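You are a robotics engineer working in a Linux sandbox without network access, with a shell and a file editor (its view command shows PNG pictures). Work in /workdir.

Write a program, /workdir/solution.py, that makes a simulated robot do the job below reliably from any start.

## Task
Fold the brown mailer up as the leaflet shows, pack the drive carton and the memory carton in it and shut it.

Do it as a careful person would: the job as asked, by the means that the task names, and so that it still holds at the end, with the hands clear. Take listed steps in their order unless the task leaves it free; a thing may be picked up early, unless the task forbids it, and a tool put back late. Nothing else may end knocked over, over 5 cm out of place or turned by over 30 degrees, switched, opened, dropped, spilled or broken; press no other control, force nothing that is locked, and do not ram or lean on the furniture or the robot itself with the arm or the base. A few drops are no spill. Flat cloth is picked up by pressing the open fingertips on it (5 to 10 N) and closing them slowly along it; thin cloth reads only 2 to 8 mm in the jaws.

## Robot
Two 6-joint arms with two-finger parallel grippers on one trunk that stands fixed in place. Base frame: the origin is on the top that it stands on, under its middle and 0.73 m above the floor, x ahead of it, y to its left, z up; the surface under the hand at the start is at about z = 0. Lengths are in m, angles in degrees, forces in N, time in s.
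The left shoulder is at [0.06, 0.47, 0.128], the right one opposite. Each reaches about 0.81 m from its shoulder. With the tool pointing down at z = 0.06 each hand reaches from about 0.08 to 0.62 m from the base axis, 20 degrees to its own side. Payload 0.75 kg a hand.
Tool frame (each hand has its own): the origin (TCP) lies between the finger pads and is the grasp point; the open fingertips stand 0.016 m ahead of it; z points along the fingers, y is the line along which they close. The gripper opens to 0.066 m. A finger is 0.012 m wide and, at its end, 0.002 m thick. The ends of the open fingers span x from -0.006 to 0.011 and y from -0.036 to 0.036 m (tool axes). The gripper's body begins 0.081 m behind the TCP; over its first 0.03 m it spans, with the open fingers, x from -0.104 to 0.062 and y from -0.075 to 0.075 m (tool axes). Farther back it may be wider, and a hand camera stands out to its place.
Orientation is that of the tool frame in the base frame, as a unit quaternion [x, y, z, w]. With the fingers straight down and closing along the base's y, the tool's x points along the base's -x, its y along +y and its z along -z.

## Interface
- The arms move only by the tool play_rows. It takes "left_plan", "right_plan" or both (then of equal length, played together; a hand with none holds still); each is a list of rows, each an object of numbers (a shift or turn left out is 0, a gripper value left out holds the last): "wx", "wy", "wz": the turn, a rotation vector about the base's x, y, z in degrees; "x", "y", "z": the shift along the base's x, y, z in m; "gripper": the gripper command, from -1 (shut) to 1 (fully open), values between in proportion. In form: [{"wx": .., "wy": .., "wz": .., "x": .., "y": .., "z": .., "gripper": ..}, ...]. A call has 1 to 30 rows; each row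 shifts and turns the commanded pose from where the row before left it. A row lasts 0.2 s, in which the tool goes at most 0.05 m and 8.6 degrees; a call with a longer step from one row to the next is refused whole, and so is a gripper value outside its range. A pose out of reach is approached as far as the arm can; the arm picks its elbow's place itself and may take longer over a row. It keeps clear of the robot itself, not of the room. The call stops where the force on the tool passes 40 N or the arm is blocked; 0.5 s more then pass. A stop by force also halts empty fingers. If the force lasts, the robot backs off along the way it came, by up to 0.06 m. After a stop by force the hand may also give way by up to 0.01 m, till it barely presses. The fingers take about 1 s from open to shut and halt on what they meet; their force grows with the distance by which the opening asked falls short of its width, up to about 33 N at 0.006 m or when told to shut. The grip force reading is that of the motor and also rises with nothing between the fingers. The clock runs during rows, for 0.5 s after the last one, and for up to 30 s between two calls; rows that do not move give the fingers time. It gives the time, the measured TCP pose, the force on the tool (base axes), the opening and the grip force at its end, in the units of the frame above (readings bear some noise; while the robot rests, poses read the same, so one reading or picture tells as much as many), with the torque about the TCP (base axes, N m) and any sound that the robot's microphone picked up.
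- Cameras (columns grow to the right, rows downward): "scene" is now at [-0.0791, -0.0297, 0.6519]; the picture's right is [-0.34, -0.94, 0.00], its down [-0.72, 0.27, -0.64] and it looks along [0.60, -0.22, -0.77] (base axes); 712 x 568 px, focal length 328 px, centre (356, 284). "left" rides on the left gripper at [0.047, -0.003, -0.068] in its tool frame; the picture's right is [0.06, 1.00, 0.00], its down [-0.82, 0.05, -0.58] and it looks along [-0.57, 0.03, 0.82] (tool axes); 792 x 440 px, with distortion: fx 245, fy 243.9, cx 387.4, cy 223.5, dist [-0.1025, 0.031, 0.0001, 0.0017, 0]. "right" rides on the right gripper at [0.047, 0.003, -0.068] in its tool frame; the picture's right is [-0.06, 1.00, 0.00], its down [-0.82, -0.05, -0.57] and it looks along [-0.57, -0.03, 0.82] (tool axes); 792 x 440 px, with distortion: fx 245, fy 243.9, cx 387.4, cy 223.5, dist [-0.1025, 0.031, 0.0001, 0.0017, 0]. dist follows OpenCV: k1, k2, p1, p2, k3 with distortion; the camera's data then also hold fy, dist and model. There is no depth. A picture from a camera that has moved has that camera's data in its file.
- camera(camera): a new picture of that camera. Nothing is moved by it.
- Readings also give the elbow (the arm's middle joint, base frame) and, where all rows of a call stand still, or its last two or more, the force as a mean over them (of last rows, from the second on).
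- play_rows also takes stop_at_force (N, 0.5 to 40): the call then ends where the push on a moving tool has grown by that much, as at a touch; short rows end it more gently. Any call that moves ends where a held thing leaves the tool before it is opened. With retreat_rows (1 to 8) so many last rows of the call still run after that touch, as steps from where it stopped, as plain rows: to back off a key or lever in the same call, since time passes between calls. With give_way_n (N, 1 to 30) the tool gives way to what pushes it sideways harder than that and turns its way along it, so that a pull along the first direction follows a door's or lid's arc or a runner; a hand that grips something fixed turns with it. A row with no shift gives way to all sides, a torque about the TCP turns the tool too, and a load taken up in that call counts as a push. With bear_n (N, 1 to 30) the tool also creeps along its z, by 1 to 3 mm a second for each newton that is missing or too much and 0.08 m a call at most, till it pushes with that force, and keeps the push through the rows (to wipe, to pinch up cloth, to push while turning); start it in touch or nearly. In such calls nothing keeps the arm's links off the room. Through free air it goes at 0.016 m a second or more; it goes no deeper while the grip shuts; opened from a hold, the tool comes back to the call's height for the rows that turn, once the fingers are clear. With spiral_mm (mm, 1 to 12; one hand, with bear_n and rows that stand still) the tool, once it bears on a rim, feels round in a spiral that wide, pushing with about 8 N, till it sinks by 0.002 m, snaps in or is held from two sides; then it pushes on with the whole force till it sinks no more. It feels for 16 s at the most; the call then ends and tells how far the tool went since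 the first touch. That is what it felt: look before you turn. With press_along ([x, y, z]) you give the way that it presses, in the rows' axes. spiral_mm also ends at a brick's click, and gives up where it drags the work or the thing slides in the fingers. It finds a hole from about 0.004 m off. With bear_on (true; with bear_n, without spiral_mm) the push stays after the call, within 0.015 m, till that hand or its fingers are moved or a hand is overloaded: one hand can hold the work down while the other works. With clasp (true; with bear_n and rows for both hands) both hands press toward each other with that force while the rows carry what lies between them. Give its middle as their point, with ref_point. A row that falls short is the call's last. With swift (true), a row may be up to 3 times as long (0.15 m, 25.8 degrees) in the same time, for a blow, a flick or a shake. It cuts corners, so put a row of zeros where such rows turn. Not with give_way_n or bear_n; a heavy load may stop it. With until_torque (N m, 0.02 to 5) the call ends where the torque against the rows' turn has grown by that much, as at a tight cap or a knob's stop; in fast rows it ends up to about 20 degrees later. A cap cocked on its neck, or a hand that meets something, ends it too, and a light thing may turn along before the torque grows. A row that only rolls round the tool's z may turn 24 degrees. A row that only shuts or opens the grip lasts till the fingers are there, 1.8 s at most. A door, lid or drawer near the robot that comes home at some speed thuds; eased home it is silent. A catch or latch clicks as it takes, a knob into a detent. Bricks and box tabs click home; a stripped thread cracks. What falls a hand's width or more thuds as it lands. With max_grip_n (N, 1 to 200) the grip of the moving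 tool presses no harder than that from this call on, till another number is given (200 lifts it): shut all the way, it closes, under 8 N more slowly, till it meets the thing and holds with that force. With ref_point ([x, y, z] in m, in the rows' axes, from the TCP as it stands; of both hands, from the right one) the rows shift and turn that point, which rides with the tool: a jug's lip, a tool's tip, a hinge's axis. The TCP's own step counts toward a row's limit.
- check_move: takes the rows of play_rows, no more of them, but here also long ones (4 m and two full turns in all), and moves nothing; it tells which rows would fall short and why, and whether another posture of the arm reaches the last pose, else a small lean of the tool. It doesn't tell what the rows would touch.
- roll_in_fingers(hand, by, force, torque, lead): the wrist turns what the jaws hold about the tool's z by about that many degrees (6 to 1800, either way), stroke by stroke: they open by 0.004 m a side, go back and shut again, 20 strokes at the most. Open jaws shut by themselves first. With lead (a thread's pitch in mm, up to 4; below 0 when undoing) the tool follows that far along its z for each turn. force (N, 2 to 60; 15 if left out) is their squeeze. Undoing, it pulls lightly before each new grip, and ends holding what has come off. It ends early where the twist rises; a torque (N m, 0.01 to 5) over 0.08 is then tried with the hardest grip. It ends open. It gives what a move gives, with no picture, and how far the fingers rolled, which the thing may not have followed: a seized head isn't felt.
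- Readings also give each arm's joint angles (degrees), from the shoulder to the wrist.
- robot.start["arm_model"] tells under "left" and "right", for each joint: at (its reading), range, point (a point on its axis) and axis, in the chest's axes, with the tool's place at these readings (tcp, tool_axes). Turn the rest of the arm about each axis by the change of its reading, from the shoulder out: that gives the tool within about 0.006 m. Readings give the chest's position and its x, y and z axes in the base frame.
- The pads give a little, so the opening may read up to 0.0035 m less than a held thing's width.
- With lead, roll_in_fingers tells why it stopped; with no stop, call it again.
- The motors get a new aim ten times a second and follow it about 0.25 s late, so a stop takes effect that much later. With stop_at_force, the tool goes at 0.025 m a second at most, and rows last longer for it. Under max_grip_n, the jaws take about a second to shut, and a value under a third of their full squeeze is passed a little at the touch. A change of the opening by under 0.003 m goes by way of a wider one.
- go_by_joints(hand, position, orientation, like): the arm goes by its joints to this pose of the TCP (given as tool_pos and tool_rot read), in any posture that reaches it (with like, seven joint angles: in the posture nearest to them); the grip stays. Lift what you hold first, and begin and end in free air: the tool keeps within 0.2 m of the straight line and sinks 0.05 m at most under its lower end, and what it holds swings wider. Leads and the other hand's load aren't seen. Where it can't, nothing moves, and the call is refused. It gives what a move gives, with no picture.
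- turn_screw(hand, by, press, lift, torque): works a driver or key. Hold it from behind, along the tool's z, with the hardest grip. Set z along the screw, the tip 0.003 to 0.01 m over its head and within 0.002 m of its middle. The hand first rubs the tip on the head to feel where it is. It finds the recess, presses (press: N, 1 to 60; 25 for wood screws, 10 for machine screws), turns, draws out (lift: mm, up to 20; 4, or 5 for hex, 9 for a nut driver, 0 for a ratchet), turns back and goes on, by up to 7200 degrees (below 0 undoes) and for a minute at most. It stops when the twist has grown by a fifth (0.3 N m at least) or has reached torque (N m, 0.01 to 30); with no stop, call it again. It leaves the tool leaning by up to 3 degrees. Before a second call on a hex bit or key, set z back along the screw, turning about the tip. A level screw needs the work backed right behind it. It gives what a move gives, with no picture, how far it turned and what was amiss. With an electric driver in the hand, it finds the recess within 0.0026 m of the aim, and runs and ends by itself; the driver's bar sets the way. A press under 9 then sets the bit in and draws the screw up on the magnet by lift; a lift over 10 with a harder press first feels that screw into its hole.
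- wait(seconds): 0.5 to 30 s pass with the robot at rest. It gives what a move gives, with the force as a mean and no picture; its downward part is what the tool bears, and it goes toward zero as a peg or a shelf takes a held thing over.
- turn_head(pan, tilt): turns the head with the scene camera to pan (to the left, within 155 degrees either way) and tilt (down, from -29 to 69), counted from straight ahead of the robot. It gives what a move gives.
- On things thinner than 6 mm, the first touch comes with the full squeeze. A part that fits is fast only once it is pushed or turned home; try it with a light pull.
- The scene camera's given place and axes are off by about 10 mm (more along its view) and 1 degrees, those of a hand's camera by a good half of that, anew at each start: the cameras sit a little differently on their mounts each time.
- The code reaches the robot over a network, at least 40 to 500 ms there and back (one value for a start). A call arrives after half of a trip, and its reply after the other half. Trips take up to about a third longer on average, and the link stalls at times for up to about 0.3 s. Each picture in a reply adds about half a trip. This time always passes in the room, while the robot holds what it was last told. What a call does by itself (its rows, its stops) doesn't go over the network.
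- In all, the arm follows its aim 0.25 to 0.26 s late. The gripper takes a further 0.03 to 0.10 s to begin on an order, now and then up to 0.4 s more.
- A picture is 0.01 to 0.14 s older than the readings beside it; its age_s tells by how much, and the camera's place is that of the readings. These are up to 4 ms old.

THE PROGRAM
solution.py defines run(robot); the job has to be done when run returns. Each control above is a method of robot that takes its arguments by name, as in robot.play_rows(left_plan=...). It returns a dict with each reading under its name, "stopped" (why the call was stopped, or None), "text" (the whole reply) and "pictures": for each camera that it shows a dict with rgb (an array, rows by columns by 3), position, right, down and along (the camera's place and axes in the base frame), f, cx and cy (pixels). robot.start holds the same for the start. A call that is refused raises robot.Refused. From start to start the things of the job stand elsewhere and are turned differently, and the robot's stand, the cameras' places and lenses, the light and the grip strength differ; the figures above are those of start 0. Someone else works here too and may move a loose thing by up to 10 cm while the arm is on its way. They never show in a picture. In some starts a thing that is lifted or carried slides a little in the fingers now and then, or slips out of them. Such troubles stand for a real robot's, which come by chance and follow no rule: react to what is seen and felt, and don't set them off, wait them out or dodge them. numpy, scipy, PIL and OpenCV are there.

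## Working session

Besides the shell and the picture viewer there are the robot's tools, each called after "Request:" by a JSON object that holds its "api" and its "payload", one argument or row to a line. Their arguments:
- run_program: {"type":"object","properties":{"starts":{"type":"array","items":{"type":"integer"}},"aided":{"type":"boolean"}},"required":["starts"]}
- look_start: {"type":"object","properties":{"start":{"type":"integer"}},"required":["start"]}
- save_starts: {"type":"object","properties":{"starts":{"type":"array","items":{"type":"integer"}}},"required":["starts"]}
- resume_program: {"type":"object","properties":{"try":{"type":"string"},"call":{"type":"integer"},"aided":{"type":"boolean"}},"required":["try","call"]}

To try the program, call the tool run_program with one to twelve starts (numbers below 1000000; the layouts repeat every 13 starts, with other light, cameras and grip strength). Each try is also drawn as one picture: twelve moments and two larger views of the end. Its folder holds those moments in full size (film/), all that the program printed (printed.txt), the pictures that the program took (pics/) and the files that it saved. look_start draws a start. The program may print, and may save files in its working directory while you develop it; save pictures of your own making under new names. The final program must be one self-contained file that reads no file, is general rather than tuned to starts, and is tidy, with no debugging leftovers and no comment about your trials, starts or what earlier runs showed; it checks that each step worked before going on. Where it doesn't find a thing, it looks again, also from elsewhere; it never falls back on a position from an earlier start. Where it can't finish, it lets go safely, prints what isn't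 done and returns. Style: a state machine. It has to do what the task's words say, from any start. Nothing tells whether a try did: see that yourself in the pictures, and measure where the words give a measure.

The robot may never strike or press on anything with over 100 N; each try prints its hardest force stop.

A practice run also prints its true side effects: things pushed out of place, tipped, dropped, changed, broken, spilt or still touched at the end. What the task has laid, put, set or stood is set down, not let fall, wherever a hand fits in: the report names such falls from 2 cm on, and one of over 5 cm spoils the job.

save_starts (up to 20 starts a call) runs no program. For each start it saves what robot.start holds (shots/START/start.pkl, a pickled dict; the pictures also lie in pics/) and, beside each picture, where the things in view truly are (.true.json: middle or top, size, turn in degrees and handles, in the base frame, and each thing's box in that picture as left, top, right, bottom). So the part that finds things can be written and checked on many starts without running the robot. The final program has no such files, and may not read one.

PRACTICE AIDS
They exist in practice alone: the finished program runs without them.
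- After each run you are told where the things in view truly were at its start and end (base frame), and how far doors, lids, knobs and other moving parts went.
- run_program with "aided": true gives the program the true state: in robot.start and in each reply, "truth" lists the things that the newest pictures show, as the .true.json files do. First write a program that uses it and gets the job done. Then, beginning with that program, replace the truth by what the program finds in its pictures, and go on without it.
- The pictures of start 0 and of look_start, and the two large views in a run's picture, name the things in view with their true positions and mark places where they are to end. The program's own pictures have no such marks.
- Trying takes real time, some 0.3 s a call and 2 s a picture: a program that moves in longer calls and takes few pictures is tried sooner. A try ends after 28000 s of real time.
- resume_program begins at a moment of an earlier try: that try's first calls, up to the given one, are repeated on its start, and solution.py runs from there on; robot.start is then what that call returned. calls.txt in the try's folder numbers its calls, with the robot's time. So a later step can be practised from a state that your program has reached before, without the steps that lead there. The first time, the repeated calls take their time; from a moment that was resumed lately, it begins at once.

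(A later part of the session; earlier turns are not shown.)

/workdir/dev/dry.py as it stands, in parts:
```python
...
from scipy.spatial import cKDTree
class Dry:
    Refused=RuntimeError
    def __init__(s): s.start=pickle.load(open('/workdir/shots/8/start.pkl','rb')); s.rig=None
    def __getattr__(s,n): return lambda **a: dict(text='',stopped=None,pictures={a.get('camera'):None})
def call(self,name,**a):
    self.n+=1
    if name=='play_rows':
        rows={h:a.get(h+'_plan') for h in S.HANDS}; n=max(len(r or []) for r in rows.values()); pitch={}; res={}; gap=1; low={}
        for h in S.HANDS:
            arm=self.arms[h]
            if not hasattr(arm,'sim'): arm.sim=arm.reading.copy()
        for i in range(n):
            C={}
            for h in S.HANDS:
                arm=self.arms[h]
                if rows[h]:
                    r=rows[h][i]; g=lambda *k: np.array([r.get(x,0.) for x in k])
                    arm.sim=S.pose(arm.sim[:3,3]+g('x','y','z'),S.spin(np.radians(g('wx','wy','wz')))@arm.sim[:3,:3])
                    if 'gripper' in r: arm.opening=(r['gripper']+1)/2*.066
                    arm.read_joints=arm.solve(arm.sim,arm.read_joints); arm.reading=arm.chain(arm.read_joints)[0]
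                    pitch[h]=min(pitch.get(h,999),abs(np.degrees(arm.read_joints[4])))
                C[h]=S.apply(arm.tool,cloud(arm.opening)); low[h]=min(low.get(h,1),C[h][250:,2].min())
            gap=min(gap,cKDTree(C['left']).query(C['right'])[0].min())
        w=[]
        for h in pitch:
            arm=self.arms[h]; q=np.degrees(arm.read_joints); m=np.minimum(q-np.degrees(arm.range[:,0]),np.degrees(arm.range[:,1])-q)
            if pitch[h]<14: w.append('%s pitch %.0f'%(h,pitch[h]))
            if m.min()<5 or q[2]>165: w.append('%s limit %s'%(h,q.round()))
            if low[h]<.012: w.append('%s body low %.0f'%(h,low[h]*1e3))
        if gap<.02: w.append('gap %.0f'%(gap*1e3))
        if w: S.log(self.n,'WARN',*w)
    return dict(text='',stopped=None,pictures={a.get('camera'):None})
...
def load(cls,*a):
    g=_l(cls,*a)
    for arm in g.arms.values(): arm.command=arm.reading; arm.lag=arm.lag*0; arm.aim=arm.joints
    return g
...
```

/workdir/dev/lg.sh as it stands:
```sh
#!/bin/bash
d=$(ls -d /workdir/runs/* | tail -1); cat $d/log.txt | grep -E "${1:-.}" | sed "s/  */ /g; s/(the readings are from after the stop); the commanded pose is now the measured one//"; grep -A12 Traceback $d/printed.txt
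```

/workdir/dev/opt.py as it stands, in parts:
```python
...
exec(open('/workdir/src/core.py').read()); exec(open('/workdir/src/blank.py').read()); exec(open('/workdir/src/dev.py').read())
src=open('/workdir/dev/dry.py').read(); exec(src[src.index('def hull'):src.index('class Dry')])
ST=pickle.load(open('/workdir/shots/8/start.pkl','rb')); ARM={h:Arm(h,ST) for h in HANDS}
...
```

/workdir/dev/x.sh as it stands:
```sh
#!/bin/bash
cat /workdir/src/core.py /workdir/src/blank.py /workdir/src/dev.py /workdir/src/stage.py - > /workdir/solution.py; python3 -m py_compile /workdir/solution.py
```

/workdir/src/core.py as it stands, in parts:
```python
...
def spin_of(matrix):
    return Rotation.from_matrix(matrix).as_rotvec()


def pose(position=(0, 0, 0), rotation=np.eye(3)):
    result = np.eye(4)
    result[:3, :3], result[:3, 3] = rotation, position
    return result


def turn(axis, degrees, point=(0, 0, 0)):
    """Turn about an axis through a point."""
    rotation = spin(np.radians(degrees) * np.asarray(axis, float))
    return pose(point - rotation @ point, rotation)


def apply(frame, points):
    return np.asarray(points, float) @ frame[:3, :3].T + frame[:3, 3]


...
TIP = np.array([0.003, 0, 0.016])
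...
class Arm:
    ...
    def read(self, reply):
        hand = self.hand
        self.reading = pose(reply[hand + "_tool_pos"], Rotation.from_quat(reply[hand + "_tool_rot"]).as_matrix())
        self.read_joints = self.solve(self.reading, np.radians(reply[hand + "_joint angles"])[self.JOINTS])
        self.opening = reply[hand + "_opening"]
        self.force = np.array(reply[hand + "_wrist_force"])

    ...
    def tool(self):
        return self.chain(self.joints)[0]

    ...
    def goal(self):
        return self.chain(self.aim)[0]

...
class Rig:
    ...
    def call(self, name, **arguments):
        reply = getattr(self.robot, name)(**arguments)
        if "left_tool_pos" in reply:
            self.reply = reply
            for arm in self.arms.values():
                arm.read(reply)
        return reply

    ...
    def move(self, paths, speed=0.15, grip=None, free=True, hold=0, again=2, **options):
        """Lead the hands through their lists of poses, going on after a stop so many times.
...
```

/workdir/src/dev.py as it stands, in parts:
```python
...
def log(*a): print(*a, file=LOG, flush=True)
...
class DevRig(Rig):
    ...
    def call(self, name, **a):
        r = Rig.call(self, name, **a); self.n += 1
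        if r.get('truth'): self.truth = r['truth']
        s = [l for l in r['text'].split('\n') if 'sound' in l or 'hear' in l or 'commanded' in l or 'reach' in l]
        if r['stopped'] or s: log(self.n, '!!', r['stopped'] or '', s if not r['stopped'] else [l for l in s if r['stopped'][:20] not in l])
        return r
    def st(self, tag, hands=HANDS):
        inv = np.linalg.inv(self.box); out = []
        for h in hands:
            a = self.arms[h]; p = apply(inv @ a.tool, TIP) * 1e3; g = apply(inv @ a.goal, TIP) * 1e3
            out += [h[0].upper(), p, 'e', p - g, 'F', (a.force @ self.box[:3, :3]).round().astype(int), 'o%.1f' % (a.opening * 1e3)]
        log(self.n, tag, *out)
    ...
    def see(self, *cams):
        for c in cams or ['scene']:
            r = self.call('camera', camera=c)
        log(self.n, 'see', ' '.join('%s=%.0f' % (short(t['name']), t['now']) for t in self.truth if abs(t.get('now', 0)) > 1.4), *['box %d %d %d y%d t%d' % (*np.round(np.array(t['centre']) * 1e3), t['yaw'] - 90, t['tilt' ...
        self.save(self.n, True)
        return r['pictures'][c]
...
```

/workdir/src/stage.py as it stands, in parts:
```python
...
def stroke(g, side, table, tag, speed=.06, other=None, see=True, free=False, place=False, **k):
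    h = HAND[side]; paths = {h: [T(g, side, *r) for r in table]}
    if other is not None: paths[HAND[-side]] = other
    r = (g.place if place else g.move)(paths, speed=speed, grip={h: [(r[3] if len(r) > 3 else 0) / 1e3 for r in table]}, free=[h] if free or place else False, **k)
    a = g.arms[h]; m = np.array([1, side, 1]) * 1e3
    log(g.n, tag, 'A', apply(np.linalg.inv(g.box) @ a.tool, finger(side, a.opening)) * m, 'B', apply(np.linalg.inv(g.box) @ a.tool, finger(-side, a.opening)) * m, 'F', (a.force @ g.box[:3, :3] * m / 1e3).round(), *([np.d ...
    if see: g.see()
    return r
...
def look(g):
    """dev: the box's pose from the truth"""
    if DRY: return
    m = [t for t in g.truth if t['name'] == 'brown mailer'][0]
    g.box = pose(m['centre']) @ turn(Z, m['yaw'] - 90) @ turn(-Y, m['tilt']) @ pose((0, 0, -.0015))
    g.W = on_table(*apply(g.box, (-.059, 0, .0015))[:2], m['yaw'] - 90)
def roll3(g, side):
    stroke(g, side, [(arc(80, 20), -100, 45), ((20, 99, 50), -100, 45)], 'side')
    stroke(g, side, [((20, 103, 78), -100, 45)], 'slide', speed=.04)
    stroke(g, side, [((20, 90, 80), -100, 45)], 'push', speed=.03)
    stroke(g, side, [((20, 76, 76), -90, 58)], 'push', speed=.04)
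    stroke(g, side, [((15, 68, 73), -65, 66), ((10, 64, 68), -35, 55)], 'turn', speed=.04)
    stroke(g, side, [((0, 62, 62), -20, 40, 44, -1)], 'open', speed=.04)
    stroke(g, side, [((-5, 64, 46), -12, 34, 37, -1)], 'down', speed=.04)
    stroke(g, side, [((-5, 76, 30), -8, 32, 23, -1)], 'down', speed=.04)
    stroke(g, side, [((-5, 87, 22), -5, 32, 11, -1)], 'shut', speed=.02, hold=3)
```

```bash
cd /workdir; python3 - <<'E'
s=open('dev/dry.py').read()
s=s.replace("gap=min(gap,cKDTree(C['left']).query(C['right'])[0].min())","d,j=cKDTree(C['left']).query(C['right']); k=d.argmin()\n            if d[k]<gap: gap=d[k]; who='L.%s/R.%s row %d/%d'%(PN[j[k]//125],PN[k//125],i,n)")
s=s.replace("w.append('gap %.0f'%(gap*1e3))","w.append('gap %.0f %s'%(gap*1e3,who))").replace("class Dry:","PN=['f-','f+','rail','d405','cam','wrist']\nclass Dry:")
open('dev/dry.py','w').write(s)
E
python3 dev/dry.py; python3 - <<'E'
import re
s=open('/workdir/src/stage.py').read()
i=s.index("    stroke(g, side, [((20, 76, 76)")
s=s[:i]+'''    stroke(g, side, [((0, 76, 76), -90, 58)], 'push', speed=.04)
    stroke(g, side, [((-20, 68, 73), -70, 62), ((-30, 64, 68), -45, 45)], 'turn', speed=.04)
    stroke(g, side, [((-32, 62, 62), -28, 28, 44, -1)], 'open', speed=.04)
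    stroke(g, side, [((-32, 64, 46), -20, 24, 37, -1)], 'down', speed=.04)
    stroke(g, side, [((-32, 76, 30), -12, 24, 23, -1)], 'down', speed=.04)
    stroke(g, side, [((-32, 87, 22), -5, 24, 11, -1)], 'shut', speed=.02, hold=3)
'''
open('/workdir/src/stage.py','w').write(s)
E
dev/x.sh <<'E'
def run(robot):
    g=DevRig.load(robot,53,101); g.move({'left': pose((-.007,0,0))@g.arms['left'].goal},free=False,speed=.03); g.see(); look(g); roll3(g,-1)
E
python3 dev/dry.py v | cut -c1-150
```

```text
107 WARN gap 2 L.d405/R.rail row 16/17
108 WARN gap 3 L.d405/R.rail row 5/6
109 WARN gap 2 L.d405/R.rail row 2/3
110 WARN gap 3 L.d405/R.rail row 1/2
111 WARN gap 1 L.d405/R.rail row 0/6

103 side A [20.  98.8 49. ] B [20.  99.2 51. ] F [ -3.  -8. -13.] [ 46.  18. 106.  58.  43. -95.]
104 slide A [ 20.  102.8  77. ] B [ 20.  103.2  79. ] F [ -3.  -8. -13.] [ 48.  14. 112.  60.  40. -96.]
105 push A [20.  89.8 79. ] B [20.  90.2 81. ] F [ -3.  -8. -13.] [ 50.  16. 110.  60.  39. -94.]
106 push A [ 0. 76. 75.] B [ 0. 76. 77.] F [ -3.  -8. -13.] [ 57.  19. 102.  30.  35. -55.]
107 WARN right pitch 14 gap 9 L.d405/R.rail row 14/15
107 turn A [-30.   64.7  67.3] B [-30.   63.3  68.7] F [ -3.  -8. -13.] [ 71.  21. 112. -77.  18.  95.]
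108 WARN right body low 4 gap 7 L.d405/R.rail row 1/7
108 open A [-32.  102.6  40.4] B [-32.  62.  62.] F [ -3.  -8. -13.] [  77.   27.  116. -106.   44.  140.]
109 WARN right body low -2 gap 11 L.d405/R.rail row 2/3
109 down A [-32.  100.6  32.7] B [-32.  64.  46.] F [ -3.  -8. -13.] [  78.   32.  111. -100.   52.  140.]
110 WARN right body low -2 gap 5 L.d405/R.rail row 1/3
110 down A [-32.  100.5  24.8] B [-32.  76.  30.] F [ -3.  -8. -13.] [ 78.  34. 106. -92.  57. 136.]
111 WARN right body low -2 gap 7 L.d405/R.rail row 0/6
111 shut A [-32.  100.   20.9] B [-32.  87.  22.] F [ -3.  -8. -13.] [ 79.  37. 101. -85.  62. 133.]
```

```bash
cd /workdir; cat > /tmp/t2.py <<'E'
exec(open('/workdir/dev/opt.py').read())
for run,c in ((49,52),(51,70),(51,89),(52,91),(52,95),(52,97),(53,101)):
    g=DevRig.load(None,run,c); m=[t for t in g.truth if t['name']=='brown mailer'][0]; F=[t for t in g.truth if t['name'].endswith('front wall')][0]['now']
    B=pose(m['centre'])@turn(Z,m['yaw']-90)@turn(-Y,m['tilt'])@pose((0,0,-.0015))@turn(-Y,F-90,(.059,0,.0015))
    E=np.linalg.inv(B)@g.arms['left'].tool; D=E@np.linalg.inv(g.held)
    print(run,c,'tip',apply(E,TIP)*1e3,'rot',np.degrees(spin_of(D[:3,:3])),'cmd err',np.degrees(spin_of(g.arms['left'].tool[:3,:3]@g.arms['left'].goal[:3,:3].T)))
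E
python3 /tmp/t2.py
```

```text
49 52 tip [57.5 50.9  4.5] rot [-0.6 -1.4  0.2] cmd err [-0.6  0.9  0.2]
51 70 tip [57.5 47.5  5.6] rot [-0.6 -1.2 -0.3] cmd err [-0.6  0.2  0.8]
51 89 tip [57.9 48.4  8. ] rot [ 0.1 -0.5  0.6] cmd err [-0.2  0.9 -0.4]
52 91 tip [58.3 46.4  8.4] rot [-0.6 -0.6 -0.1] cmd err [-0.4  0.9 -0.5]
52 95 tip [59.5 46.8  8.4] rot [ 2.1 -1.   1.5] cmd err [ 0.3  0.4 -1.4]
52 97 tip [59.2 46.9  8.5] rot [ 3.  -0.6  1.9] cmd err [ 0.5  0.4 -1.5]
53 101 tip [59.8 45.2  9.2] rot [ 3.8 -2.5  0.8] cmd err [-0.8 -0.7 -1.2]
```

```bash
cd /workdir; python3 - <<'E'
s=open('/workdir/src/stage.py').read()
i=s.index("    stroke(g, side, [((0, 76, 76)")
s=s[:i]+'''    stroke(g, side, [((0, 76, 76), -90, 58)], 'push', speed=.04)
    stroke(g, side, [((-10, 70, 73), -70, 66), ((-20, 66, 68), -50, 56)], 'turn', speed=.04)
    stroke(g, side, [((-20, 66, 62), -35, 34, 40, -1)], 'open', speed=.04)
    stroke(g, side, [((-20, 66, 42), -25, 28, 37, -1)], 'down', speed=.04)
    stroke(g, side, [((-20, 76, 22), -14, 28, 23, -1)], 'down', speed=.04)
    stroke(g, side, [((-20, 87, 12), -5, 28, 11, -1)], 'shut', speed=.02, hold=3)
'''
open('/workdir/src/stage.py','w').write(s)
E
dev/x.sh <<'E'
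def run(robot):
    g=DevRig.load(robot,53,101); g.move({'left': pose((-.007,0,0))@g.arms['left'].goal},free=False,speed=.03); g.see(); look(g); roll3(g,-1)
E
python3 dev/dry.py | cut -c1-150
```

```text
107 WARN gap 2 L.d405/R.rail row 12/13
108 WARN gap 4 L.d405/R.rail row 0/8
109 WARN gap 12 L.d405/R.rail row 3/4
110 WARN gap 5 L.d405/R.rail row 3/4
111 WARN gap 9 L.d405/R.rail row 0/7
```

Request:
{"api": "resume_program", "payload": {
  "try": "runs/053_start8",
  "call": 101,
  "aided": true
}}

```text
start 8: the program ran to its end; ended at 165 s after 21 calls; force stops 1, the hardest at 40 N; side effects: mailer front is still touched; mailer left inner is still touched; picture: runs/054_start8/film.png
truly, at the start (base frame, m): brown mailer middle [0.331, 0.002, 0.002], turned 82.0 degrees; drive carton middle [0.315, -0.391, 0.013], turned 81.0 degrees; brown mailer inside top [0.327, 0.003, 0.003], turned 82.0 degrees; memory carton middle [0.216, -0.375, 0.013], turned 81.0 degrees; order tray middle [0.266, -0.383, 0.006], turned 81.0 degrees; brown mailer right inner wall middle [0.357, 0.2, 0.002], turned to 0.0 degrees (shut 90.0, open 0.0); brown mailer left inner wall middle [0.304, -0.195, 0.002], turned to 0.0 degrees (shut 90.0, open 0.0); brown mailer left wall top middle [0.309, -0.161, 0.002], turned to 0.0 degrees (shut 90.0, open 0.0); brown mailer right wall top middle [0.353, 0.166, 0.002], turned to 0.0 degrees (shut 90.0, open 0.0); brown mailer left outer wall middle [0.313, -0.127, 0.002], turned to -0.0 degrees (shut 90.0, open 0.0); brown mailer right outer wall middle [0.348, 0.131, 0.002], turned to -0.0 degrees (shut 90.0, open 0.0); brown mailer left front ear middle [0.403, -0.13, 0.002], turned to -0.0 degrees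 (shut 90.0, open 0.0); brown mailer right front ear middle [0.435, 0.11, 0.002], turned to -0.0 degrees (shut 90.0, open 0.0); brown mailer right back ear middle [0.259, 0.134, 0.002], turned to 0.0 degrees (shut 90.0, open 0.0); brown mailer left back ear middle [0.226, -0.106, 0.002], turned to 0.0 degrees (shut 90.0, open 0.0)
truly, at the end (base frame, m): brown mailer middle [0.384, 0.084, 0.063], turned 102.0 degrees; drive carton middle [0.315, -0.391, 0.013], turned 81.0 degrees; brown mailer inside top [0.383, 0.084, 0.059], turned 102.0 degrees; memory carton middle [0.216, -0.375, 0.013], turned 81.0 degrees; brown mailer left wall top middle [0.34, -0.022, 0.06], turned to 61.7 degrees (shut 90.0, open 0.0); brown mailer left inner wall middle [0.321, 0.006, 0.059], turned to 5.3 degrees (shut 90.0, open 0.0); brown mailer front wall middle [0.351, 0.078, 0.121], turned to 87.7 degrees (shut 90.0, open 0.0); brown mailer left outer wall middle [0.373, -0.019, 0.062], turned to 90.0 degrees (shut 90.0, open 0.0); brown mailer left front ear middle [0.371, -0.015, 0.096], turned to 89.6 degrees (shut 90.0, open 0.0); brown mailer right front ear middle [0.329, 0.189, 0.102], turned to 45.8 degrees (shut 90.0, open 0.0); brown mailer left lid wing middle [0.291, -0.048, 0.002], turned to -1.5 degrees (shut 90.0, open 0.0); brown mailer right outer wall middle [0.358, 0.211, 0.062], turned to 0.6 degrees (shut 90.0, open 0.0); brown mailer lid middle [0.269, 0.06, 0.002], turned to 1.5 degrees (shut 90.0, open 0.0); brown mailer back wall middle [0.356, 0.078, 0.003], turned to 91.2 degrees (shut 90.0, open 0.0); brown mailer right wall top middle [0.351, 0.246, 0.062], turned to -0.0 degrees (shut 90.0, open 0.0); brown mailer right back ear middle [0.333,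 0.197, 0.002], turned to 0.3 degrees (shut 90.0, open 0.0)
truly, parts that move: brown mailer right inner wall turns from 90 (shut) to 0 (open) degrees: 0 at the start, 0 to 0 on the way, -0 at the end; brown mailer left inner wall turns from 90 (shut) to 0 (open) degrees: 0 at the start, 0 to 10.8 on the way, 5.3 at the end; brown mailer left wall top turns from 90 (shut) to 0 (open) degrees: 0 at the start, 0 to 67.1 on the way, 61.7 at the end; brown mailer right wall top turns from 90 (shut) to 0 (open) degrees: 0 at the start, 0 to 0 on the way, -0 at the end; brown mailer left outer wall turns from 90 (shut) to 0 (open) degrees: -0 at the start, -0 to 90.7 on the way, 90 at the end; brown mailer right outer wall turns from 90 (shut) to 0 (open) degrees: -0 at the start, -0 to 0.6 on the way, 0.6 at the end; brown mailer left front ear turns from 90 (shut) to 0 (open) degrees: -0 at the start, -0 to 99 on the way, 89.6 at the end; brown mailer right front ear turns from 90 (shut) to 0 (open) degrees: -0 at the start, -0 to 45.8 on the way, 45.8 at the end
```

```bash
cd /workdir; dev/lg.sh | sed 's/l.fe=46//'; python3 dev/m.py - 4 1.7 s-8~:260,110,500,310
```

```text
103 see r.fe=88 r.S=60 F=92  r.be=87 B=89 box 352 61 60 y-5 t89
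104 side A [ 20. 101.4 44.4] B [ 19.9 101.7 46.4] F [ 1. 23. 9.]
105 see r.fe=90 r.S=90 F=92  B=89 box 352 62 60 y-5 t89
106 slide A [ 19.2 100.9 75. ] B [ 19.2 101.3 77.1] F [ -4. -13. -11.]
107 see r.fe=90 F=92 r.S=90  B=89 box 352 62 60 y-6 t89
108 push A [20.4 89.4 80.2] B [20.3 89.8 82.3] F [ 1. 19. 9.]
109 see r.top=28 r.in=9 F=92 r.fe=90 r.S=90  B=89 box 352 63 60 y-5 t89
110 push A [ 8.9 78.3 73.6] B [ 8.8 78.3 75.7] F [ 8. 37. 13.]
111 see r.top=28 r.in=4 F=92 r.fe=99 r.S=91  B=89 box 362 75 60 y-5 t89
112 !! stopped in row 4 (right hand): the force on the tool passed its limit at 40 N  []
113 turn A [-10. 60.8 68.9] B [-10. 59.5 70.5] F [ 7. -2. 1.]
114 see r.in=10 r.top=40 F=90 r.S=90 r.fe=90  B=90 box 369 83 61 y-4 t90
115 open A [-11. 93.6 42.3] B [-11.4 59.6 66.7] F [ 5. -3. 2.]
116 see r.top=42 r.in=9 F=89 r.S=90 r.fe=90  B=91 box 370 81 61 y-4 t91
117 down A [-11.1 93.4 30.2] B [-11.2 57.4 47.6] F [ 2. 17. 3.]
118 see r.top=67 r.in=11 r.S=90 F=89 r.fe=90  B=91 box 374 82 62 y0 t92
119 down A [-9.3 91.1 20.6] B [-9.4 66.4 27.1] F [ 3. 18. 4.]
120 see r.top=67 r.in=9 F=88 r.S=90 r.fe=90  B=91 box 382 83 62 y8 t92
121 shut A [-9.9 90.8 15.4] B [-9.9 77.2 16.7] F [ 3. 18. 5.]
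122 see r.top=62 r.in=5 F=88 r.S=90 r.fe=90  r.lid wing=-2 Lid=2 B=91 box 384 84 63 y12 t93
(1632, 680)
```

View /workdir/pics/a.png

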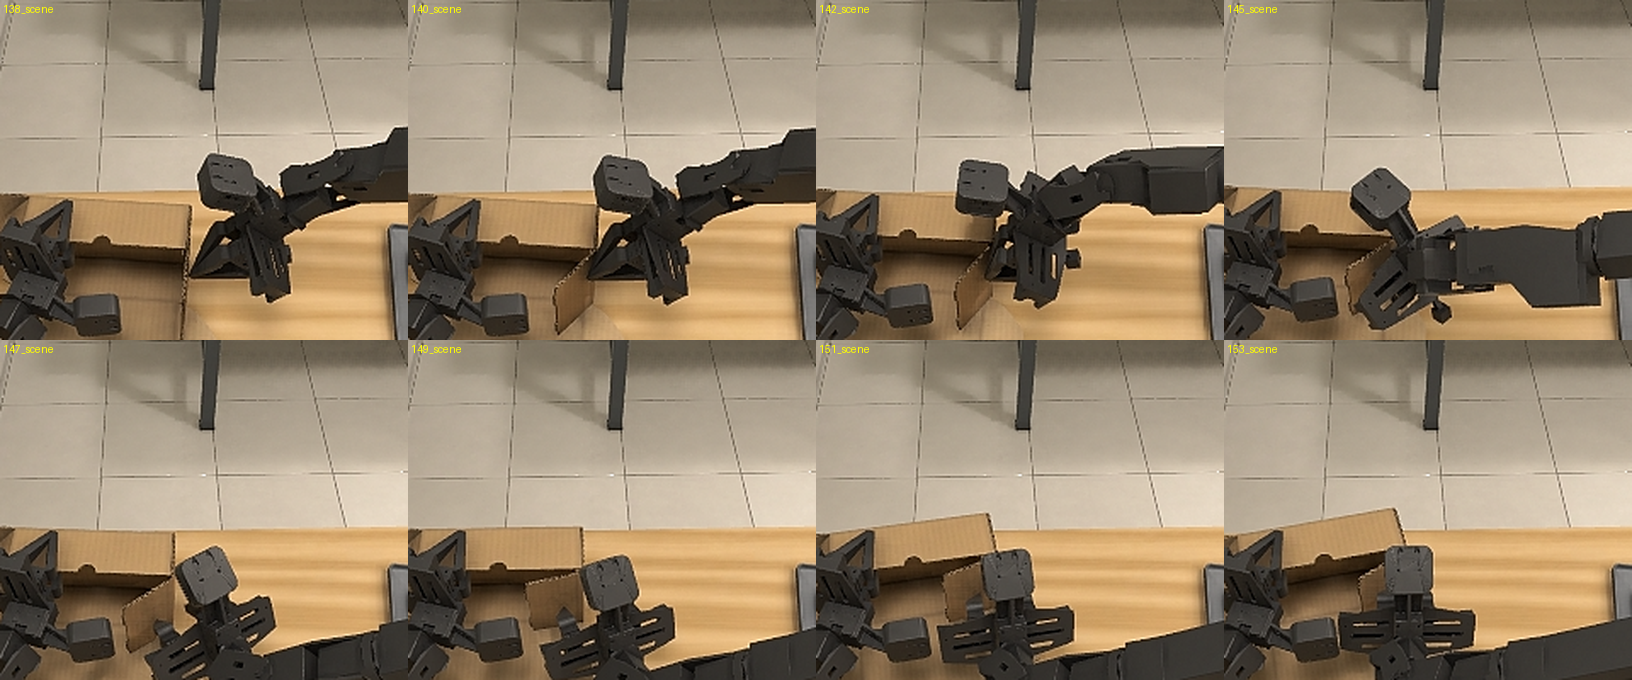

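```bash
cd /workdir; python3 - <<'E'
s=open('/workdir/src/stage.py').read()
i=s.index("def roll3")
s=s[:i]+'''def AB(a, b, x=-5, dip=22):
    d = np.subtract(a, b); return ((x, *b), np.degrees(np.arctan2(d[1], d[0])), dip, np.hypot(*d) - 2, -1)
def roll3(g, side):
    stroke(g, side, [((20, 190, 40), -95, 55, 50), ((20, 200, 60), -60, 62, 50), ((0, 195, 60), -35, 45, 50), AB((215, 22), (178, 58))], 'ready', speed=.15, place=True, tolerance=.003)
    stroke(g, side, [AB((172, 36), (135, 72)), AB((139, 45), (102, 81))], 'side')
    stroke(g, side, [AB((122, 48), (85, 84))], 'push', speed=.04)
    stroke(g, side, [AB((102, 50), (64, 85))], 'push', speed=.04)
    stroke(g, side, [AB((100, 46), (54, 72))], 'over', speed=.04)
    stroke(g, side, [AB((100, 38), (54, 56))], 'over', speed=.04)
    stroke(g, side, [AB((100, 25), (63, 35), -12, 26)], 'down', speed=.04)
    stroke(g, side, [AB((100, 16), (77, 20), -18, 28)], 'down', speed=.04)
    stroke(g, side, [AB((100, 13), (87.5, 13.6), -18, 28)], 'shut', speed=.02, hold=3)
'''
open('/workdir/src/stage.py','w').write(s)
E
dev/x.sh <<'E'
def run(robot):
    g=DevRig.load(robot,54,103); look(g); roll3(g,-1)
E
python3 dev/dry.py v | cut -c1-150 | sed 's/F \[[^]]*\]//'
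```

```text
104 WARN right pitch 14 right limit [  59.   11.  148. -161.   46.  175.]
104 ready A [ -4.9 215.   21.9] B [ -5.1 178.1  58. ]  [  59.   11.  147. -162.   47.  172.]
105 side A [ -5. 139.  45.] B [ -5. 102.  81.]  [  70.   17.  135. -144.   44.  163.]
106 push A [ -5. 122.  48.] B [-5. 85. 84.]  [  72.   19.  131. -141.   43.  160.]
107 push A [ -5. 102.  50.] B [-5. 64. 85.]  [  74.   21.  127. -134.   43.  156.]
108 WARN gap 13 L.d405/R.rail row 3/4
108 over A [ -5. 100.  46.] B [-5. 54. 72.]  [  79.   26.  118. -110.   49.  143.]
109 WARN gap 4 L.d405/R.rail row 2/3
109 over A [ -5. 100.  38.] B [-5. 54. 56.]  [  80.   29.  112. -100.   53.  137.]
110 WARN gap 4 L.d405/R.rail row 1/3
110 down A [-12. 100.  25.] B [-12.  63.  35.]  [ 78.  30. 107. -90.  53. 131.]
111 WARN gap 6 L.d405/R.rail row 0/2
111 down A [-18. 100.  16.] B [-18.  77.  20.]  [ 77.  32. 103. -84.  55. 127.]
112 WARN gap 8 L.d405/R.rail row 0/6
112 shut A [-18. 100.  13.] B [-18.   87.5  13.6]  [ 77.  34.  98. -78.  60. 126.]
```

```bash
cd /workdir; python3 - <<'E'
s=open('/workdir/src/stage.py').read()
s=s.replace("((20, 200, 60), -60, 62, 50), ((0, 195, 60), -35, 45, 50), AB((215, 22), (178, 58))]","((20, 200, 40), -70, 68, 50), ((0, 200, 40), -35, 55, 50), AB((212, 26), (172, 58), dip=30)]").replace("[AB((172, 36), (135, 72)),","[AB((174, 39), (135, 72), dip=27),")
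open('/workdir/src/stage.py','w').write(s)
E
dev/x.sh <<'E'
def run(robot):
    g=DevRig.load(robot,54,103); look(g); roll3(g,-1)
E
python3 dev/dry.py v | cut -c1-150 | sed 's/F \[[^]]*\]//' | head -3
```

```text
104 ready A [ -5. 212.  26.] B [ -5. 172.  58.]  [  63.    8.  142. -141.   34.  158.]
105 side A [ -5. 139.  45.] B [ -5. 102.  81.]  [  70.   17.  135. -144.   44.  163.]
106 push A [ -5. 122.  48.] B [-5. 85. 84.]  [  72.   19.  131. -141.   43.  160.]
```

Request:
{"api": "resume_program", "payload": {
  "try": "runs/054_start8",
  "call": 103,
  "aided": true
}}

```text
start 8: the program ran to its end; ended at 169 s after 21 calls; force stops 0; side effects: mailer front is still touched; mailer left side is still touched; mailer left inner is still touched; picture: runs/055_start8/film.png
truly, at the start (base frame, m): brown mailer middle [0.331, 0.002, 0.002], turned 82.0 degrees; drive carton middle [0.315, -0.391, 0.013], turned 81.0 degrees; brown mailer inside top [0.327, 0.003, 0.003], turned 82.0 degrees; memory carton middle [0.216, -0.375, 0.013], turned 81.0 degrees; order tray middle [0.266, -0.383, 0.006], turned 81.0 degrees; brown mailer right inner wall middle [0.357, 0.2, 0.002], turned to 0.0 degrees (shut 90.0, open 0.0); brown mailer left inner wall middle [0.304, -0.195, 0.002], turned to 0.0 degrees (shut 90.0, open 0.0); brown mailer left wall top middle [0.309, -0.161, 0.002], turned to 0.0 degrees (shut 90.0, open 0.0); brown mailer right wall top middle [0.353, 0.166, 0.002], turned to 0.0 degrees (shut 90.0, open 0.0); brown mailer left outer wall middle [0.313, -0.127, 0.002], turned to -0.0 degrees (shut 90.0, open 0.0); brown mailer right outer wall middle [0.348, 0.131, 0.002], turned to -0.0 degrees (shut 90.0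, open 0.0); brown mailer left front ear middle [0.403, -0.13, 0.002], turned to -0.0 degrees (shut 90.0, open 0.0); brown mailer right front ear middle [0.435, 0.11, 0.002], turned to -0.0 degrees (shut 90.0, open 0.0); brown mailer right back ear middle [0.259, 0.134, 0.002], turned to 0.0 degrees (shut 90.0, open 0.0); brown mailer left back ear middle [0.226, -0.106, 0.002], turned to 0.0 degrees (shut 90.0, open 0.0)
truly, at the end (base frame, m): brown mailer middle [0.368, 0.072, 0.062], turned 90.0 degrees; drive carton middle [0.315, -0.391, 0.013], turned 81.0 degrees; brown mailer inside top [0.367, 0.072, 0.058], turned 90.0 degrees; memory carton middle [0.216, -0.375, 0.013], turned 81.0 degrees; brown mailer left wall top middle [0.306, -0.023, 0.062], turned to 96.5 degrees (shut 90.0, open 0.0); brown mailer left outer wall middle [0.337, -0.026, 0.063], turned to 89.1 degrees (shut 90.0, open 0.0); brown mailer left inner wall middle [0.335, -0.01, 0.063], turned to 65.1 degrees (shut 90.0, open 0.0); brown mailer left front ear middle [0.337, -0.022, 0.096], turned to 89.5 degrees (shut 90.0, open 0.0); brown mailer front wall middle [0.336, 0.073, 0.121], turned to 89.3 degrees (shut 90.0, open 0.0); brown mailer right front ear middle [0.337, 0.186, 0.101], turned to 45.8 degrees (shut 90.0, open 0.0); brown mailer left lid wing middle [0.248, -0.039, 0.004], turned to 0.4 degrees (shut 90.0, open 0.0); brown mailer right outer wall middle [0.368, 0.202, 0.061], turned to 1.4 degrees (shut 90.0, open 0.0); brown mailer back wall middle [0.338, 0.072, 0.003], turned to 90.7 degrees (shut 90.0, open 0.0); brown mailer lid middle [0.249, 0.072, 0.003], turned to 0.2 degrees (shut 90.0, open 0.0); brown mailer right wall top middle [0.367, 0.237, 0.06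], turned to -0.0 degrees (shut 90.0, open 0.0); brown mailer right back ear middle [0.339, 0.193, 0.002], turned to 0.3 degrees (shut 90.0, open 0.0)
truly, parts that move: brown mailer right inner wall turns from 90 (shut) to 0 (open) degrees: 0 at the start, 0 to 0 on the way, -0 at the end; brown mailer left inner wall turns from 90 (shut) to 0 (open) degrees: 0 at the start, 0 to 65.1 on the way, 65.1 at the end; brown mailer left wall top turns from 90 (shut) to 0 (open) degrees: 0 at the start, 0 to 96.7 on the way, 96.5 at the end; brown mailer right wall top turns from 90 (shut) to 0 (open) degrees: 0 at the start, 0 to 0 on the way, -0 at the end; brown mailer left outer wall turns from 90 (shut) to 0 (open) degrees: -0 at the start, -0 to 90.4 on the way, 89.1 at the end; brown mailer right outer wall turns from 90 (shut) to 0 (open) degrees: -0 at the start, -0 to 1.4 on the way, 1.4 at the end; brown mailer left front ear turns from 90 (shut) to 0 (open) degrees: -0 at the start, -0 to 90.1 on the way, 89.5 at the end; brown mailer right front ear turns from 90 (shut) to 0 (open) degrees: -0 at the start, -0 to 45.8 on the way, 45.8 at the end
```

```bash
cd /workdir; dev/lg.sh | sed 's/l.fe=46//'; python3 dev/m.py - 4 1.7 s-8~:260,110,500,310
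```

```text
105 ready A [ -2.9 210.7 26.8] B [ -3.5 170.5 59.5] F [ 5. 13. 4.]
106 see F=92 r.in=2 r.top=3  r.S=50 r.fe=88 r.be=86 B=89 box 351 61 60 y-6 t89
107 side A [ -3.4 138.3 47.3] B [ -4.1 101.1 83.6] F [ 7. 13. 1.]
108 see r.top=4 r.in=2 F=91 r.S=89 r.fe=90  B=89 box 351 61 60 y-6 t89
109 push A [ -5.1 123.8 48.6] B [-5.7 86.6 84.5] F [ 5. 19. 2.]
110 see r.top=29 r.S=90 r.in=10 F=91 r.fe=90  B=90 box 351 61 60 y-6 t89
111 push A [ -5.9 101.4 53.6] B [-6.7 63.4 89.4] F [ 5. 16. 0.]
112 see r.top=50 r.in=11 r.S=90 F=91 r.fe=90  B=90 box 351 61 60 y-6 t89
113 over A [-6.1 99.7 49.7] B [-6.8 54.1 75.8] F [ 5. 21. 3.]
114 see r.top=65 r.in=16 r.S=90 F=91 r.fe=90  B=90 box 352 62 60 y-6 t89
115 over A [-6.7 98.1 43.2] B [-6.9 51.6 62.3] F [ 6. 20. 4.]
116 see r.top=67 r.in=32 r.S=90 F=91 r.fe=90  B=90 box 354 64 60 y-5 t90
117 !! stopped in row 3 (right hand): the held thing left the tool; the commanded pose is now the measured one []
118 down A [-11.5 93.9 29.7] B [-11.1 58.6 39.7] F [-2. 8. 2.]
119 see r.top=72 r.in=55 r.S=90 r.fe=90 F=90  B=90 box 362 70 61 y-2 t90
120 !! stopped in row 2 (right hand): the held thing left the tool; the commanded pose is now the measured one []
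121 down A [-12.2 92. 20.1] B [-11.9 70. 24.3] F [ 5. 16. 3.]
122 see r.top=97 r.S=89 r.in=56 r.fe=90 F=89  B=91 box 366 73 61 y0 t91
123 shut A [-10.5 92.4 18.1] B [-11.1 74.7 20.2] F [ 3. 38. 3.]
124 see r.top=97 r.S=89 r.in=65 r.fe=90 F=89  B=91 box 368 72 62 y0 t91
(1632, 680)
```

View /workdir/pics/a.png

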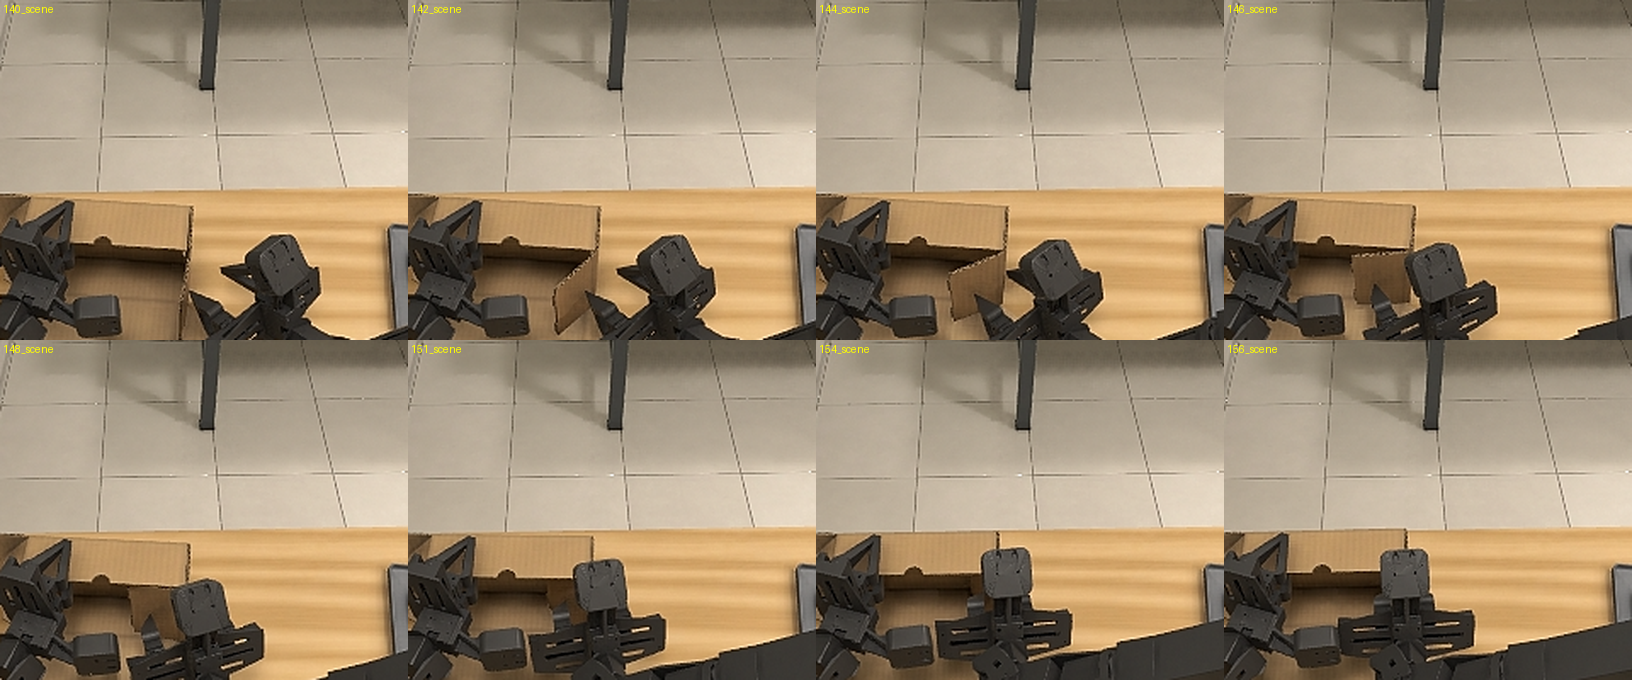

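```bash
cd /workdir; dev/x.sh <<'E'
def run(robot):
    g=DevRig.load(robot,55,124)
    r=g.call('play_rows',right_plan=[{'gripper':-1}]+[{'x':0}]*5); log(r['text'][:300]); log([l for l in r['text'].split('\n') if 'lick' in l], list(r)); g.st('shut'); g.see('right','scene')
    g.move({},grip={'right':.03},hold=6); g.st('open'); g.see('right','scene')
E
```

```text
(no output)
```

Request:
{"api": "resume_program", "payload": {
  "try": "runs/055_start8",
  "call": 124,
  "aided": true
}}

```text
start 8: the program ran to its end; ended at 173 s after 6 calls; force stops 0; side effects: mailer front is still touched; mailer left inner is still touched; picture: runs/056_start8/film.png
truly, at the start (base frame, m): brown mailer middle [0.331, 0.002, 0.002], turned 82.0 degrees; drive carton middle [0.315, -0.391, 0.013], turned 81.0 degrees; brown mailer inside top [0.327, 0.003, 0.003], turned 82.0 degrees; memory carton middle [0.216, -0.375, 0.013], turned 81.0 degrees; order tray middle [0.266, -0.383, 0.006], turned 81.0 degrees; brown mailer right inner wall middle [0.357, 0.2, 0.002], turned to 0.0 degrees (shut 90.0, open 0.0); brown mailer left inner wall middle [0.304, -0.195, 0.002], turned to 0.0 degrees (shut 90.0, open 0.0); brown mailer left wall top middle [0.309, -0.161, 0.002], turned to 0.0 degrees (shut 90.0, open 0.0); brown mailer right wall top middle [0.353, 0.166, 0.002], turned to 0.0 degrees (shut 90.0, open 0.0); brown mailer left outer wall middle [0.313, -0.127, 0.002], turned to -0.0 degrees (shut 90.0, open 0.0); brown mailer right outer wall middle [0.348, 0.131, 0.002], turned to -0.0 degrees (shut 90.0, open 0.0); brown mailer left front ear middle [0.403, -0.13, 0.002], turned to -0.0 degrees (shut 90.0, open 0.0); brown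 mailer right front ear middle [0.435, 0.11, 0.002], turned to -0.0 degrees (shut 90.0, open 0.0); brown mailer right back ear middle [0.259, 0.134, 0.002], turned to 0.0 degrees (shut 90.0, open 0.0); brown mailer left back ear middle [0.226, -0.106, 0.002], turned to 0.0 degrees (shut 90.0, open 0.0)
truly, at the end (base frame, m): brown mailer middle [0.369, 0.073, 0.062], turned 91.0 degrees; drive carton middle [0.315, -0.391, 0.013], turned 81.0 degrees; brown mailer inside top [0.367, 0.073, 0.058], turned 91.0 degrees; memory carton middle [0.216, -0.375, 0.013], turned 81.0 degrees; brown mailer left wall top middle [0.307, -0.023, 0.06], turned to 94.9 degrees (shut 90.0, open 0.0); brown mailer left outer wall middle [0.338, -0.026, 0.061], turned to 88.9 degrees (shut 90.0, open 0.0); brown mailer left inner wall middle [0.335, -0.006, 0.061], turned to 59.2 degrees (shut 90.0, open 0.0); brown mailer left front ear middle [0.338, -0.022, 0.095], turned to 89.5 degrees (shut 90.0, open 0.0); brown mailer front wall middle [0.336, 0.073, 0.12], turned to 88.8 degrees (shut 90.0, open 0.0); brown mailer right front ear middle [0.336, 0.186, 0.101], turned to 45.8 degrees (shut 90.0, open 0.0); brown mailer left lid wing middle [0.251, -0.039, 0.003], turned to 0.4 degrees (shut 90.0, open 0.0); brown mailer right outer wall middle [0.366, 0.203, 0.061], turned to 1.2 degrees (shut 90.0, open 0.0); brown mailer back wall middle [0.339, 0.073, 0.002], turned to 91.2 degrees (shut 90.0, open 0.0); brown mailer lid middle [0.25, 0.072, 0.002], turned to 0.4 degrees (shut 90.0, open 0.0); brown mailer right wall top middle [0.365, 0.238, 0.06], turned to -0.0 degrees (shut 90.0, open 0.0); brown mailer right back ear middle [0.339, 0.194, 0.002], turned to 0.4 degrees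 (shut 90.0, open 0.0)
truly, parts that move: brown mailer right inner wall turns from 90 (shut) to 0 (open) degrees: 0 at the start, 0 to 0 on the way, -0 at the end; brown mailer left inner wall turns from 90 (shut) to 0 (open) degrees: 0 at the start, 0 to 66.9 on the way, 59.2 at the end; brown mailer left wall top turns from 90 (shut) to 0 (open) degrees: 0 at the start, 0 to 96.7 on the way, 94.9 at the end; brown mailer right wall top turns from 90 (shut) to 0 (open) degrees: 0 at the start, 0 to 0 on the way, -0 at the end; brown mailer left outer wall turns from 90 (shut) to 0 (open) degrees: -0 at the start, -0 to 90.4 on the way, 88.9 at the end; brown mailer right outer wall turns from 90 (shut) to 0 (open) degrees: -0 at the start, -0 to 1.6 on the way, 1.2 at the end; brown mailer left front ear turns from 90 (shut) to 0 (open) degrees: -0 at the start, -0 to 90.1 on the way, 89.5 at the end; brown mailer right front ear turns from 90 (shut) to 0 (open) degrees: -0 at the start, -0 to 45.8 on the way, 45.8 at the end
```

```bash
cd /workdir; dev/lg.sh | sed 's/l.fe=46//'; python3 dev/m.py - 2 1 r
```

```text
clock: 170.4
left_tool_pos: [0.3397, 0.1233, 0.113]
left_tool_rot: [0.584, 0.415, 0.413, 0.562]
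left_wrist_force: [5.8, 14.3, 3.0]
left_mean force: [5.79, 14.28, 3.16]
left_ft_torque: [0.39, 0.65, -5.43]
left_opening: 0.0022
left_grasp_force: 31.4
left_joint angles: [72.4, 21.1, 0.0, 132.2, -122.2, 
[] ['stopped', 'text', 'clock', 'left_tool_pos', 'left_tool_rot', 'left_wrist_force', 'left_mean force', 'left_ft_torque', 'left_opening', 'left_grasp_force', 'left_joint angles', 'left_elbow', 'right_tool_pos', 'right_tool_rot', 'right_wrist_force', 'right_mean force', 'right_ft_torque', 'right_opening', 'right_grasp_force', 'right_joint angles', 'right_elbow', "right joints allow a turn about the tool's z of", 'chest position', 'chest axes', 'head pan, tilt', 'truth', 'pictures']
125 shut L [61. 58.1 0.7] e [12. 11.4 -8.8] F [ 3 15 -4] o2.2 R [-10.7 -83.5 19. ] e [ 7.3 10.2 5.7] F [ 4 -35 3] o15.7
127 see r.top=95 r.in=67 r.S=89 r.fe=90 F=89  l.S=2 B=91 box 368 72 62 y0 t91
128 open L [60.8 58.5 1.4] e [11.8 11.9 -8. ] F [1 3 0] o1.8 R [-12.8 -85.1 18.3] e [5.2 8.6 5. ] F [ 3 -15 3] o29.7
130 see r.top=95 r.S=89 r.in=59 r.fe=90 F=89  B=91 box 369 73 62 y1 t92
(1584, 440)
```

View /workdir/pics/a.png

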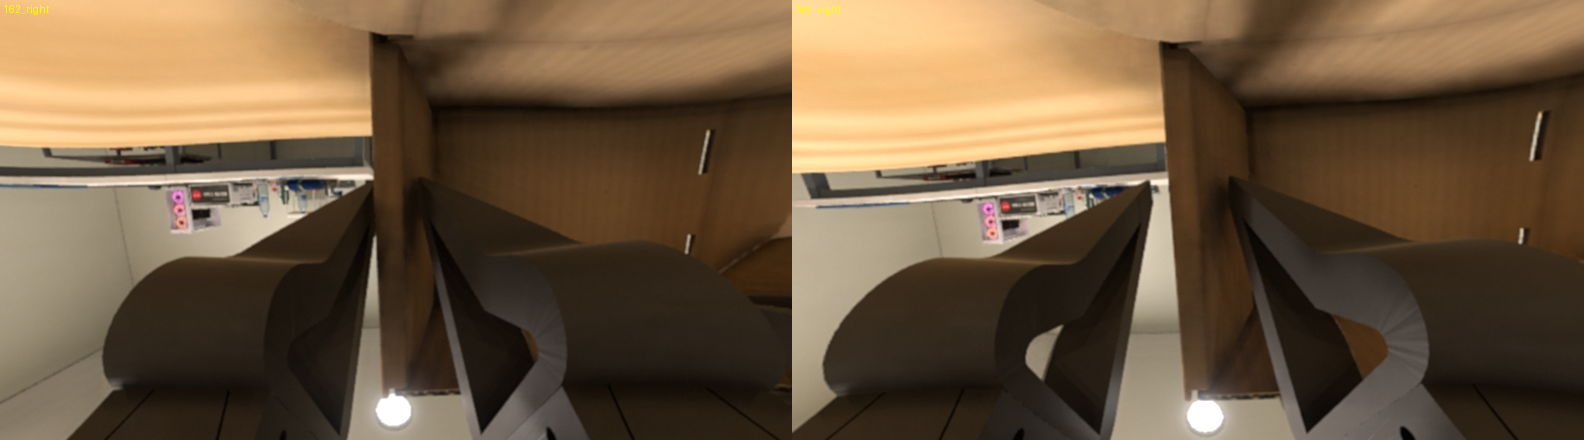

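```bash
cd /workdir; sed -i "s/if 'sound' in l or/if 'lick' in l or 'sound' in l or/" src/dev.py; dev/x.sh <<'E'
def run(robot):
    g=DevRig.load(robot,56,130); look(g); side=-1
    stroke(g, side, [AB((101, 12), (76, 12), -18, 28)], 'in', speed=.04, place=True, tolerance=.002)
    stroke(g, side, [AB((101, 22), (84, 22), -18, 28)], 'draw', speed=.015)
    stroke(g, side, [AB((101, 32), (88.5, 32), -18, 28)], 'draw', speed=.015); g.see('right')
    g.move({},grip={'right':0},hold=6); g.st('shut'); g.see()
    g.move({},grip={'right':.02},hold=6); g.st('open'); g.see('right','scene')
E
```

```text
(no output)
```

Request:
{"api": "resume_program", "payload": {
  "try": "runs/056_start8",
  "call": 130,
  "aided": true
}}

```text
start 8: the program ran to its end; ended at 189 s after 16 calls; force stops 0; side effects: mailer front is still touched; picture: runs/057_start8/film.png
truly, at the start (base frame, m): brown mailer middle [0.331, 0.002, 0.002], turned 82.0 degrees; drive carton middle [0.315, -0.391, 0.013], turned 81.0 degrees; brown mailer inside top [0.327, 0.003, 0.003], turned 82.0 degrees; memory carton middle [0.216, -0.375, 0.013], turned 81.0 degrees; order tray middle [0.266, -0.383, 0.006], turned 81.0 degrees; brown mailer right inner wall middle [0.357, 0.2, 0.002], turned to 0.0 degrees (shut 90.0, open 0.0); brown mailer left inner wall middle [0.304, -0.195, 0.002], turned to 0.0 degrees (shut 90.0, open 0.0); brown mailer left wall top middle [0.309, -0.161, 0.002], turned to 0.0 degrees (shut 90.0, open 0.0); brown mailer right wall top middle [0.353, 0.166, 0.002], turned to 0.0 degrees (shut 90.0, open 0.0); brown mailer left outer wall middle [0.313, -0.127, 0.002], turned to -0.0 degrees (shut 90.0, open 0.0); brown mailer right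 outer wall middle [0.348, 0.131, 0.002], turned to -0.0 degrees (shut 90.0, open 0.0); brown mailer left front ear middle [0.403, -0.13, 0.002], turned to -0.0 degrees (shut 90.0, open 0.0); brown mailer right front ear middle [0.435, 0.11, 0.002], turned to -0.0 degrees (shut 90.0, open 0.0); brown mailer right back ear middle [0.259, 0.134, 0.002], turned to 0.0 degrees (shut 90.0, open 0.0); brown mailer left back ear middle [0.226, -0.106, 0.002], turned to 0.0 degrees (shut 90.0, open 0.0)
truly, at the end (base frame, m): brown mailer middle [0.37, 0.071, 0.063], turned 94.0 degrees; drive carton middle [0.315, -0.391, 0.013], turned 81.0 degrees; brown mailer inside top [0.369, 0.071, 0.059], turned 94.0 degrees; memory carton middle [0.216, -0.375, 0.013], turned 81.0 degrees; brown mailer left inner wall middle [0.343, -0.023, 0.062], turned to 98.8 degrees (shut 90.0, open 0.0); brown mailer left outer wall middle [0.345, -0.03, 0.062], turned to 89.6 degrees (shut 90.0, open 0.0); brown mailer left wall top middle [0.313, -0.029, 0.06], turned to 80.5 degrees (shut 90.0, open 0.0); brown mailer left front ear middle [0.343, -0.026, 0.096], turned to 89.5 degrees (shut 90.0, open 0.0); brown mailer front wall middle [0.336, 0.069, 0.122], turned to 87.4 degrees (shut 90.0, open 0.0); brown mailer right front ear middle [0.329, 0.182, 0.102], turned to 45.8 degrees (shut 90.0, open 0.0); brown mailer left lid wing middle [0.26, -0.048, 0.003], turned to 0.3 degrees (shut 90.0, open 0.0); brown mailer right outer wall middle [0.361, 0.2, 0.062], turned to 1.1 degrees (shut 90.0, open 0.0); brown mailer back wall middle [0.341, 0.068, 0.003], turned to 91.2 degrees (shut 90.0, open 0.0); brown mailer lid middle [0.253, 0.062, 0.002], turned to 1.6 degrees (shut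 90.0, open 0.0); brown mailer right wall top middle [0.358, 0.235, 0.062], turned to -0.0 degrees (shut 90.0, open 0.0); brown mailer right back ear middle [0.335, 0.189, 0.002], turned to 0.4 degrees (shut 90.0, open 0.0)
truly, parts that move: brown mailer right inner wall turns from 90 (shut) to 0 (open) degrees: 0 at the start, 0 to 0 on the way, 0 at the end; brown mailer left inner wall turns from 90 (shut) to 0 (open) degrees: 0 at the start, 0 to 101.5 on the way, 98.8 at the end; brown mailer left wall top turns from 90 (shut) to 0 (open) degrees: 0 at the start, 0 to 97.4 on the way, 80.5 at the end; brown mailer right wall top turns from 90 (shut) to 0 (open) degrees: 0 at the start, 0 to 0 on the way, -0 at the end; brown mailer left outer wall turns from 90 (shut) to 0 (open) degrees: -0 at the start, -0 to 90.3 on the way, 89.6 at the end; brown mailer right outer wall turns from 90 (shut) to 0 (open) degrees: -0 at the start, -0 to 1.6 on the way, 1.1 at the end; brown mailer left front ear turns from 90 (shut) to 0 (open) degrees: -0 at the start, -0 to 89.8 on the way, 89.5 at the end; brown mailer right front ear turns from 90 (shut) to 0 (open) degrees: -0 at the start, -0 to 45.8 on the way, 45.8 at the end
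```

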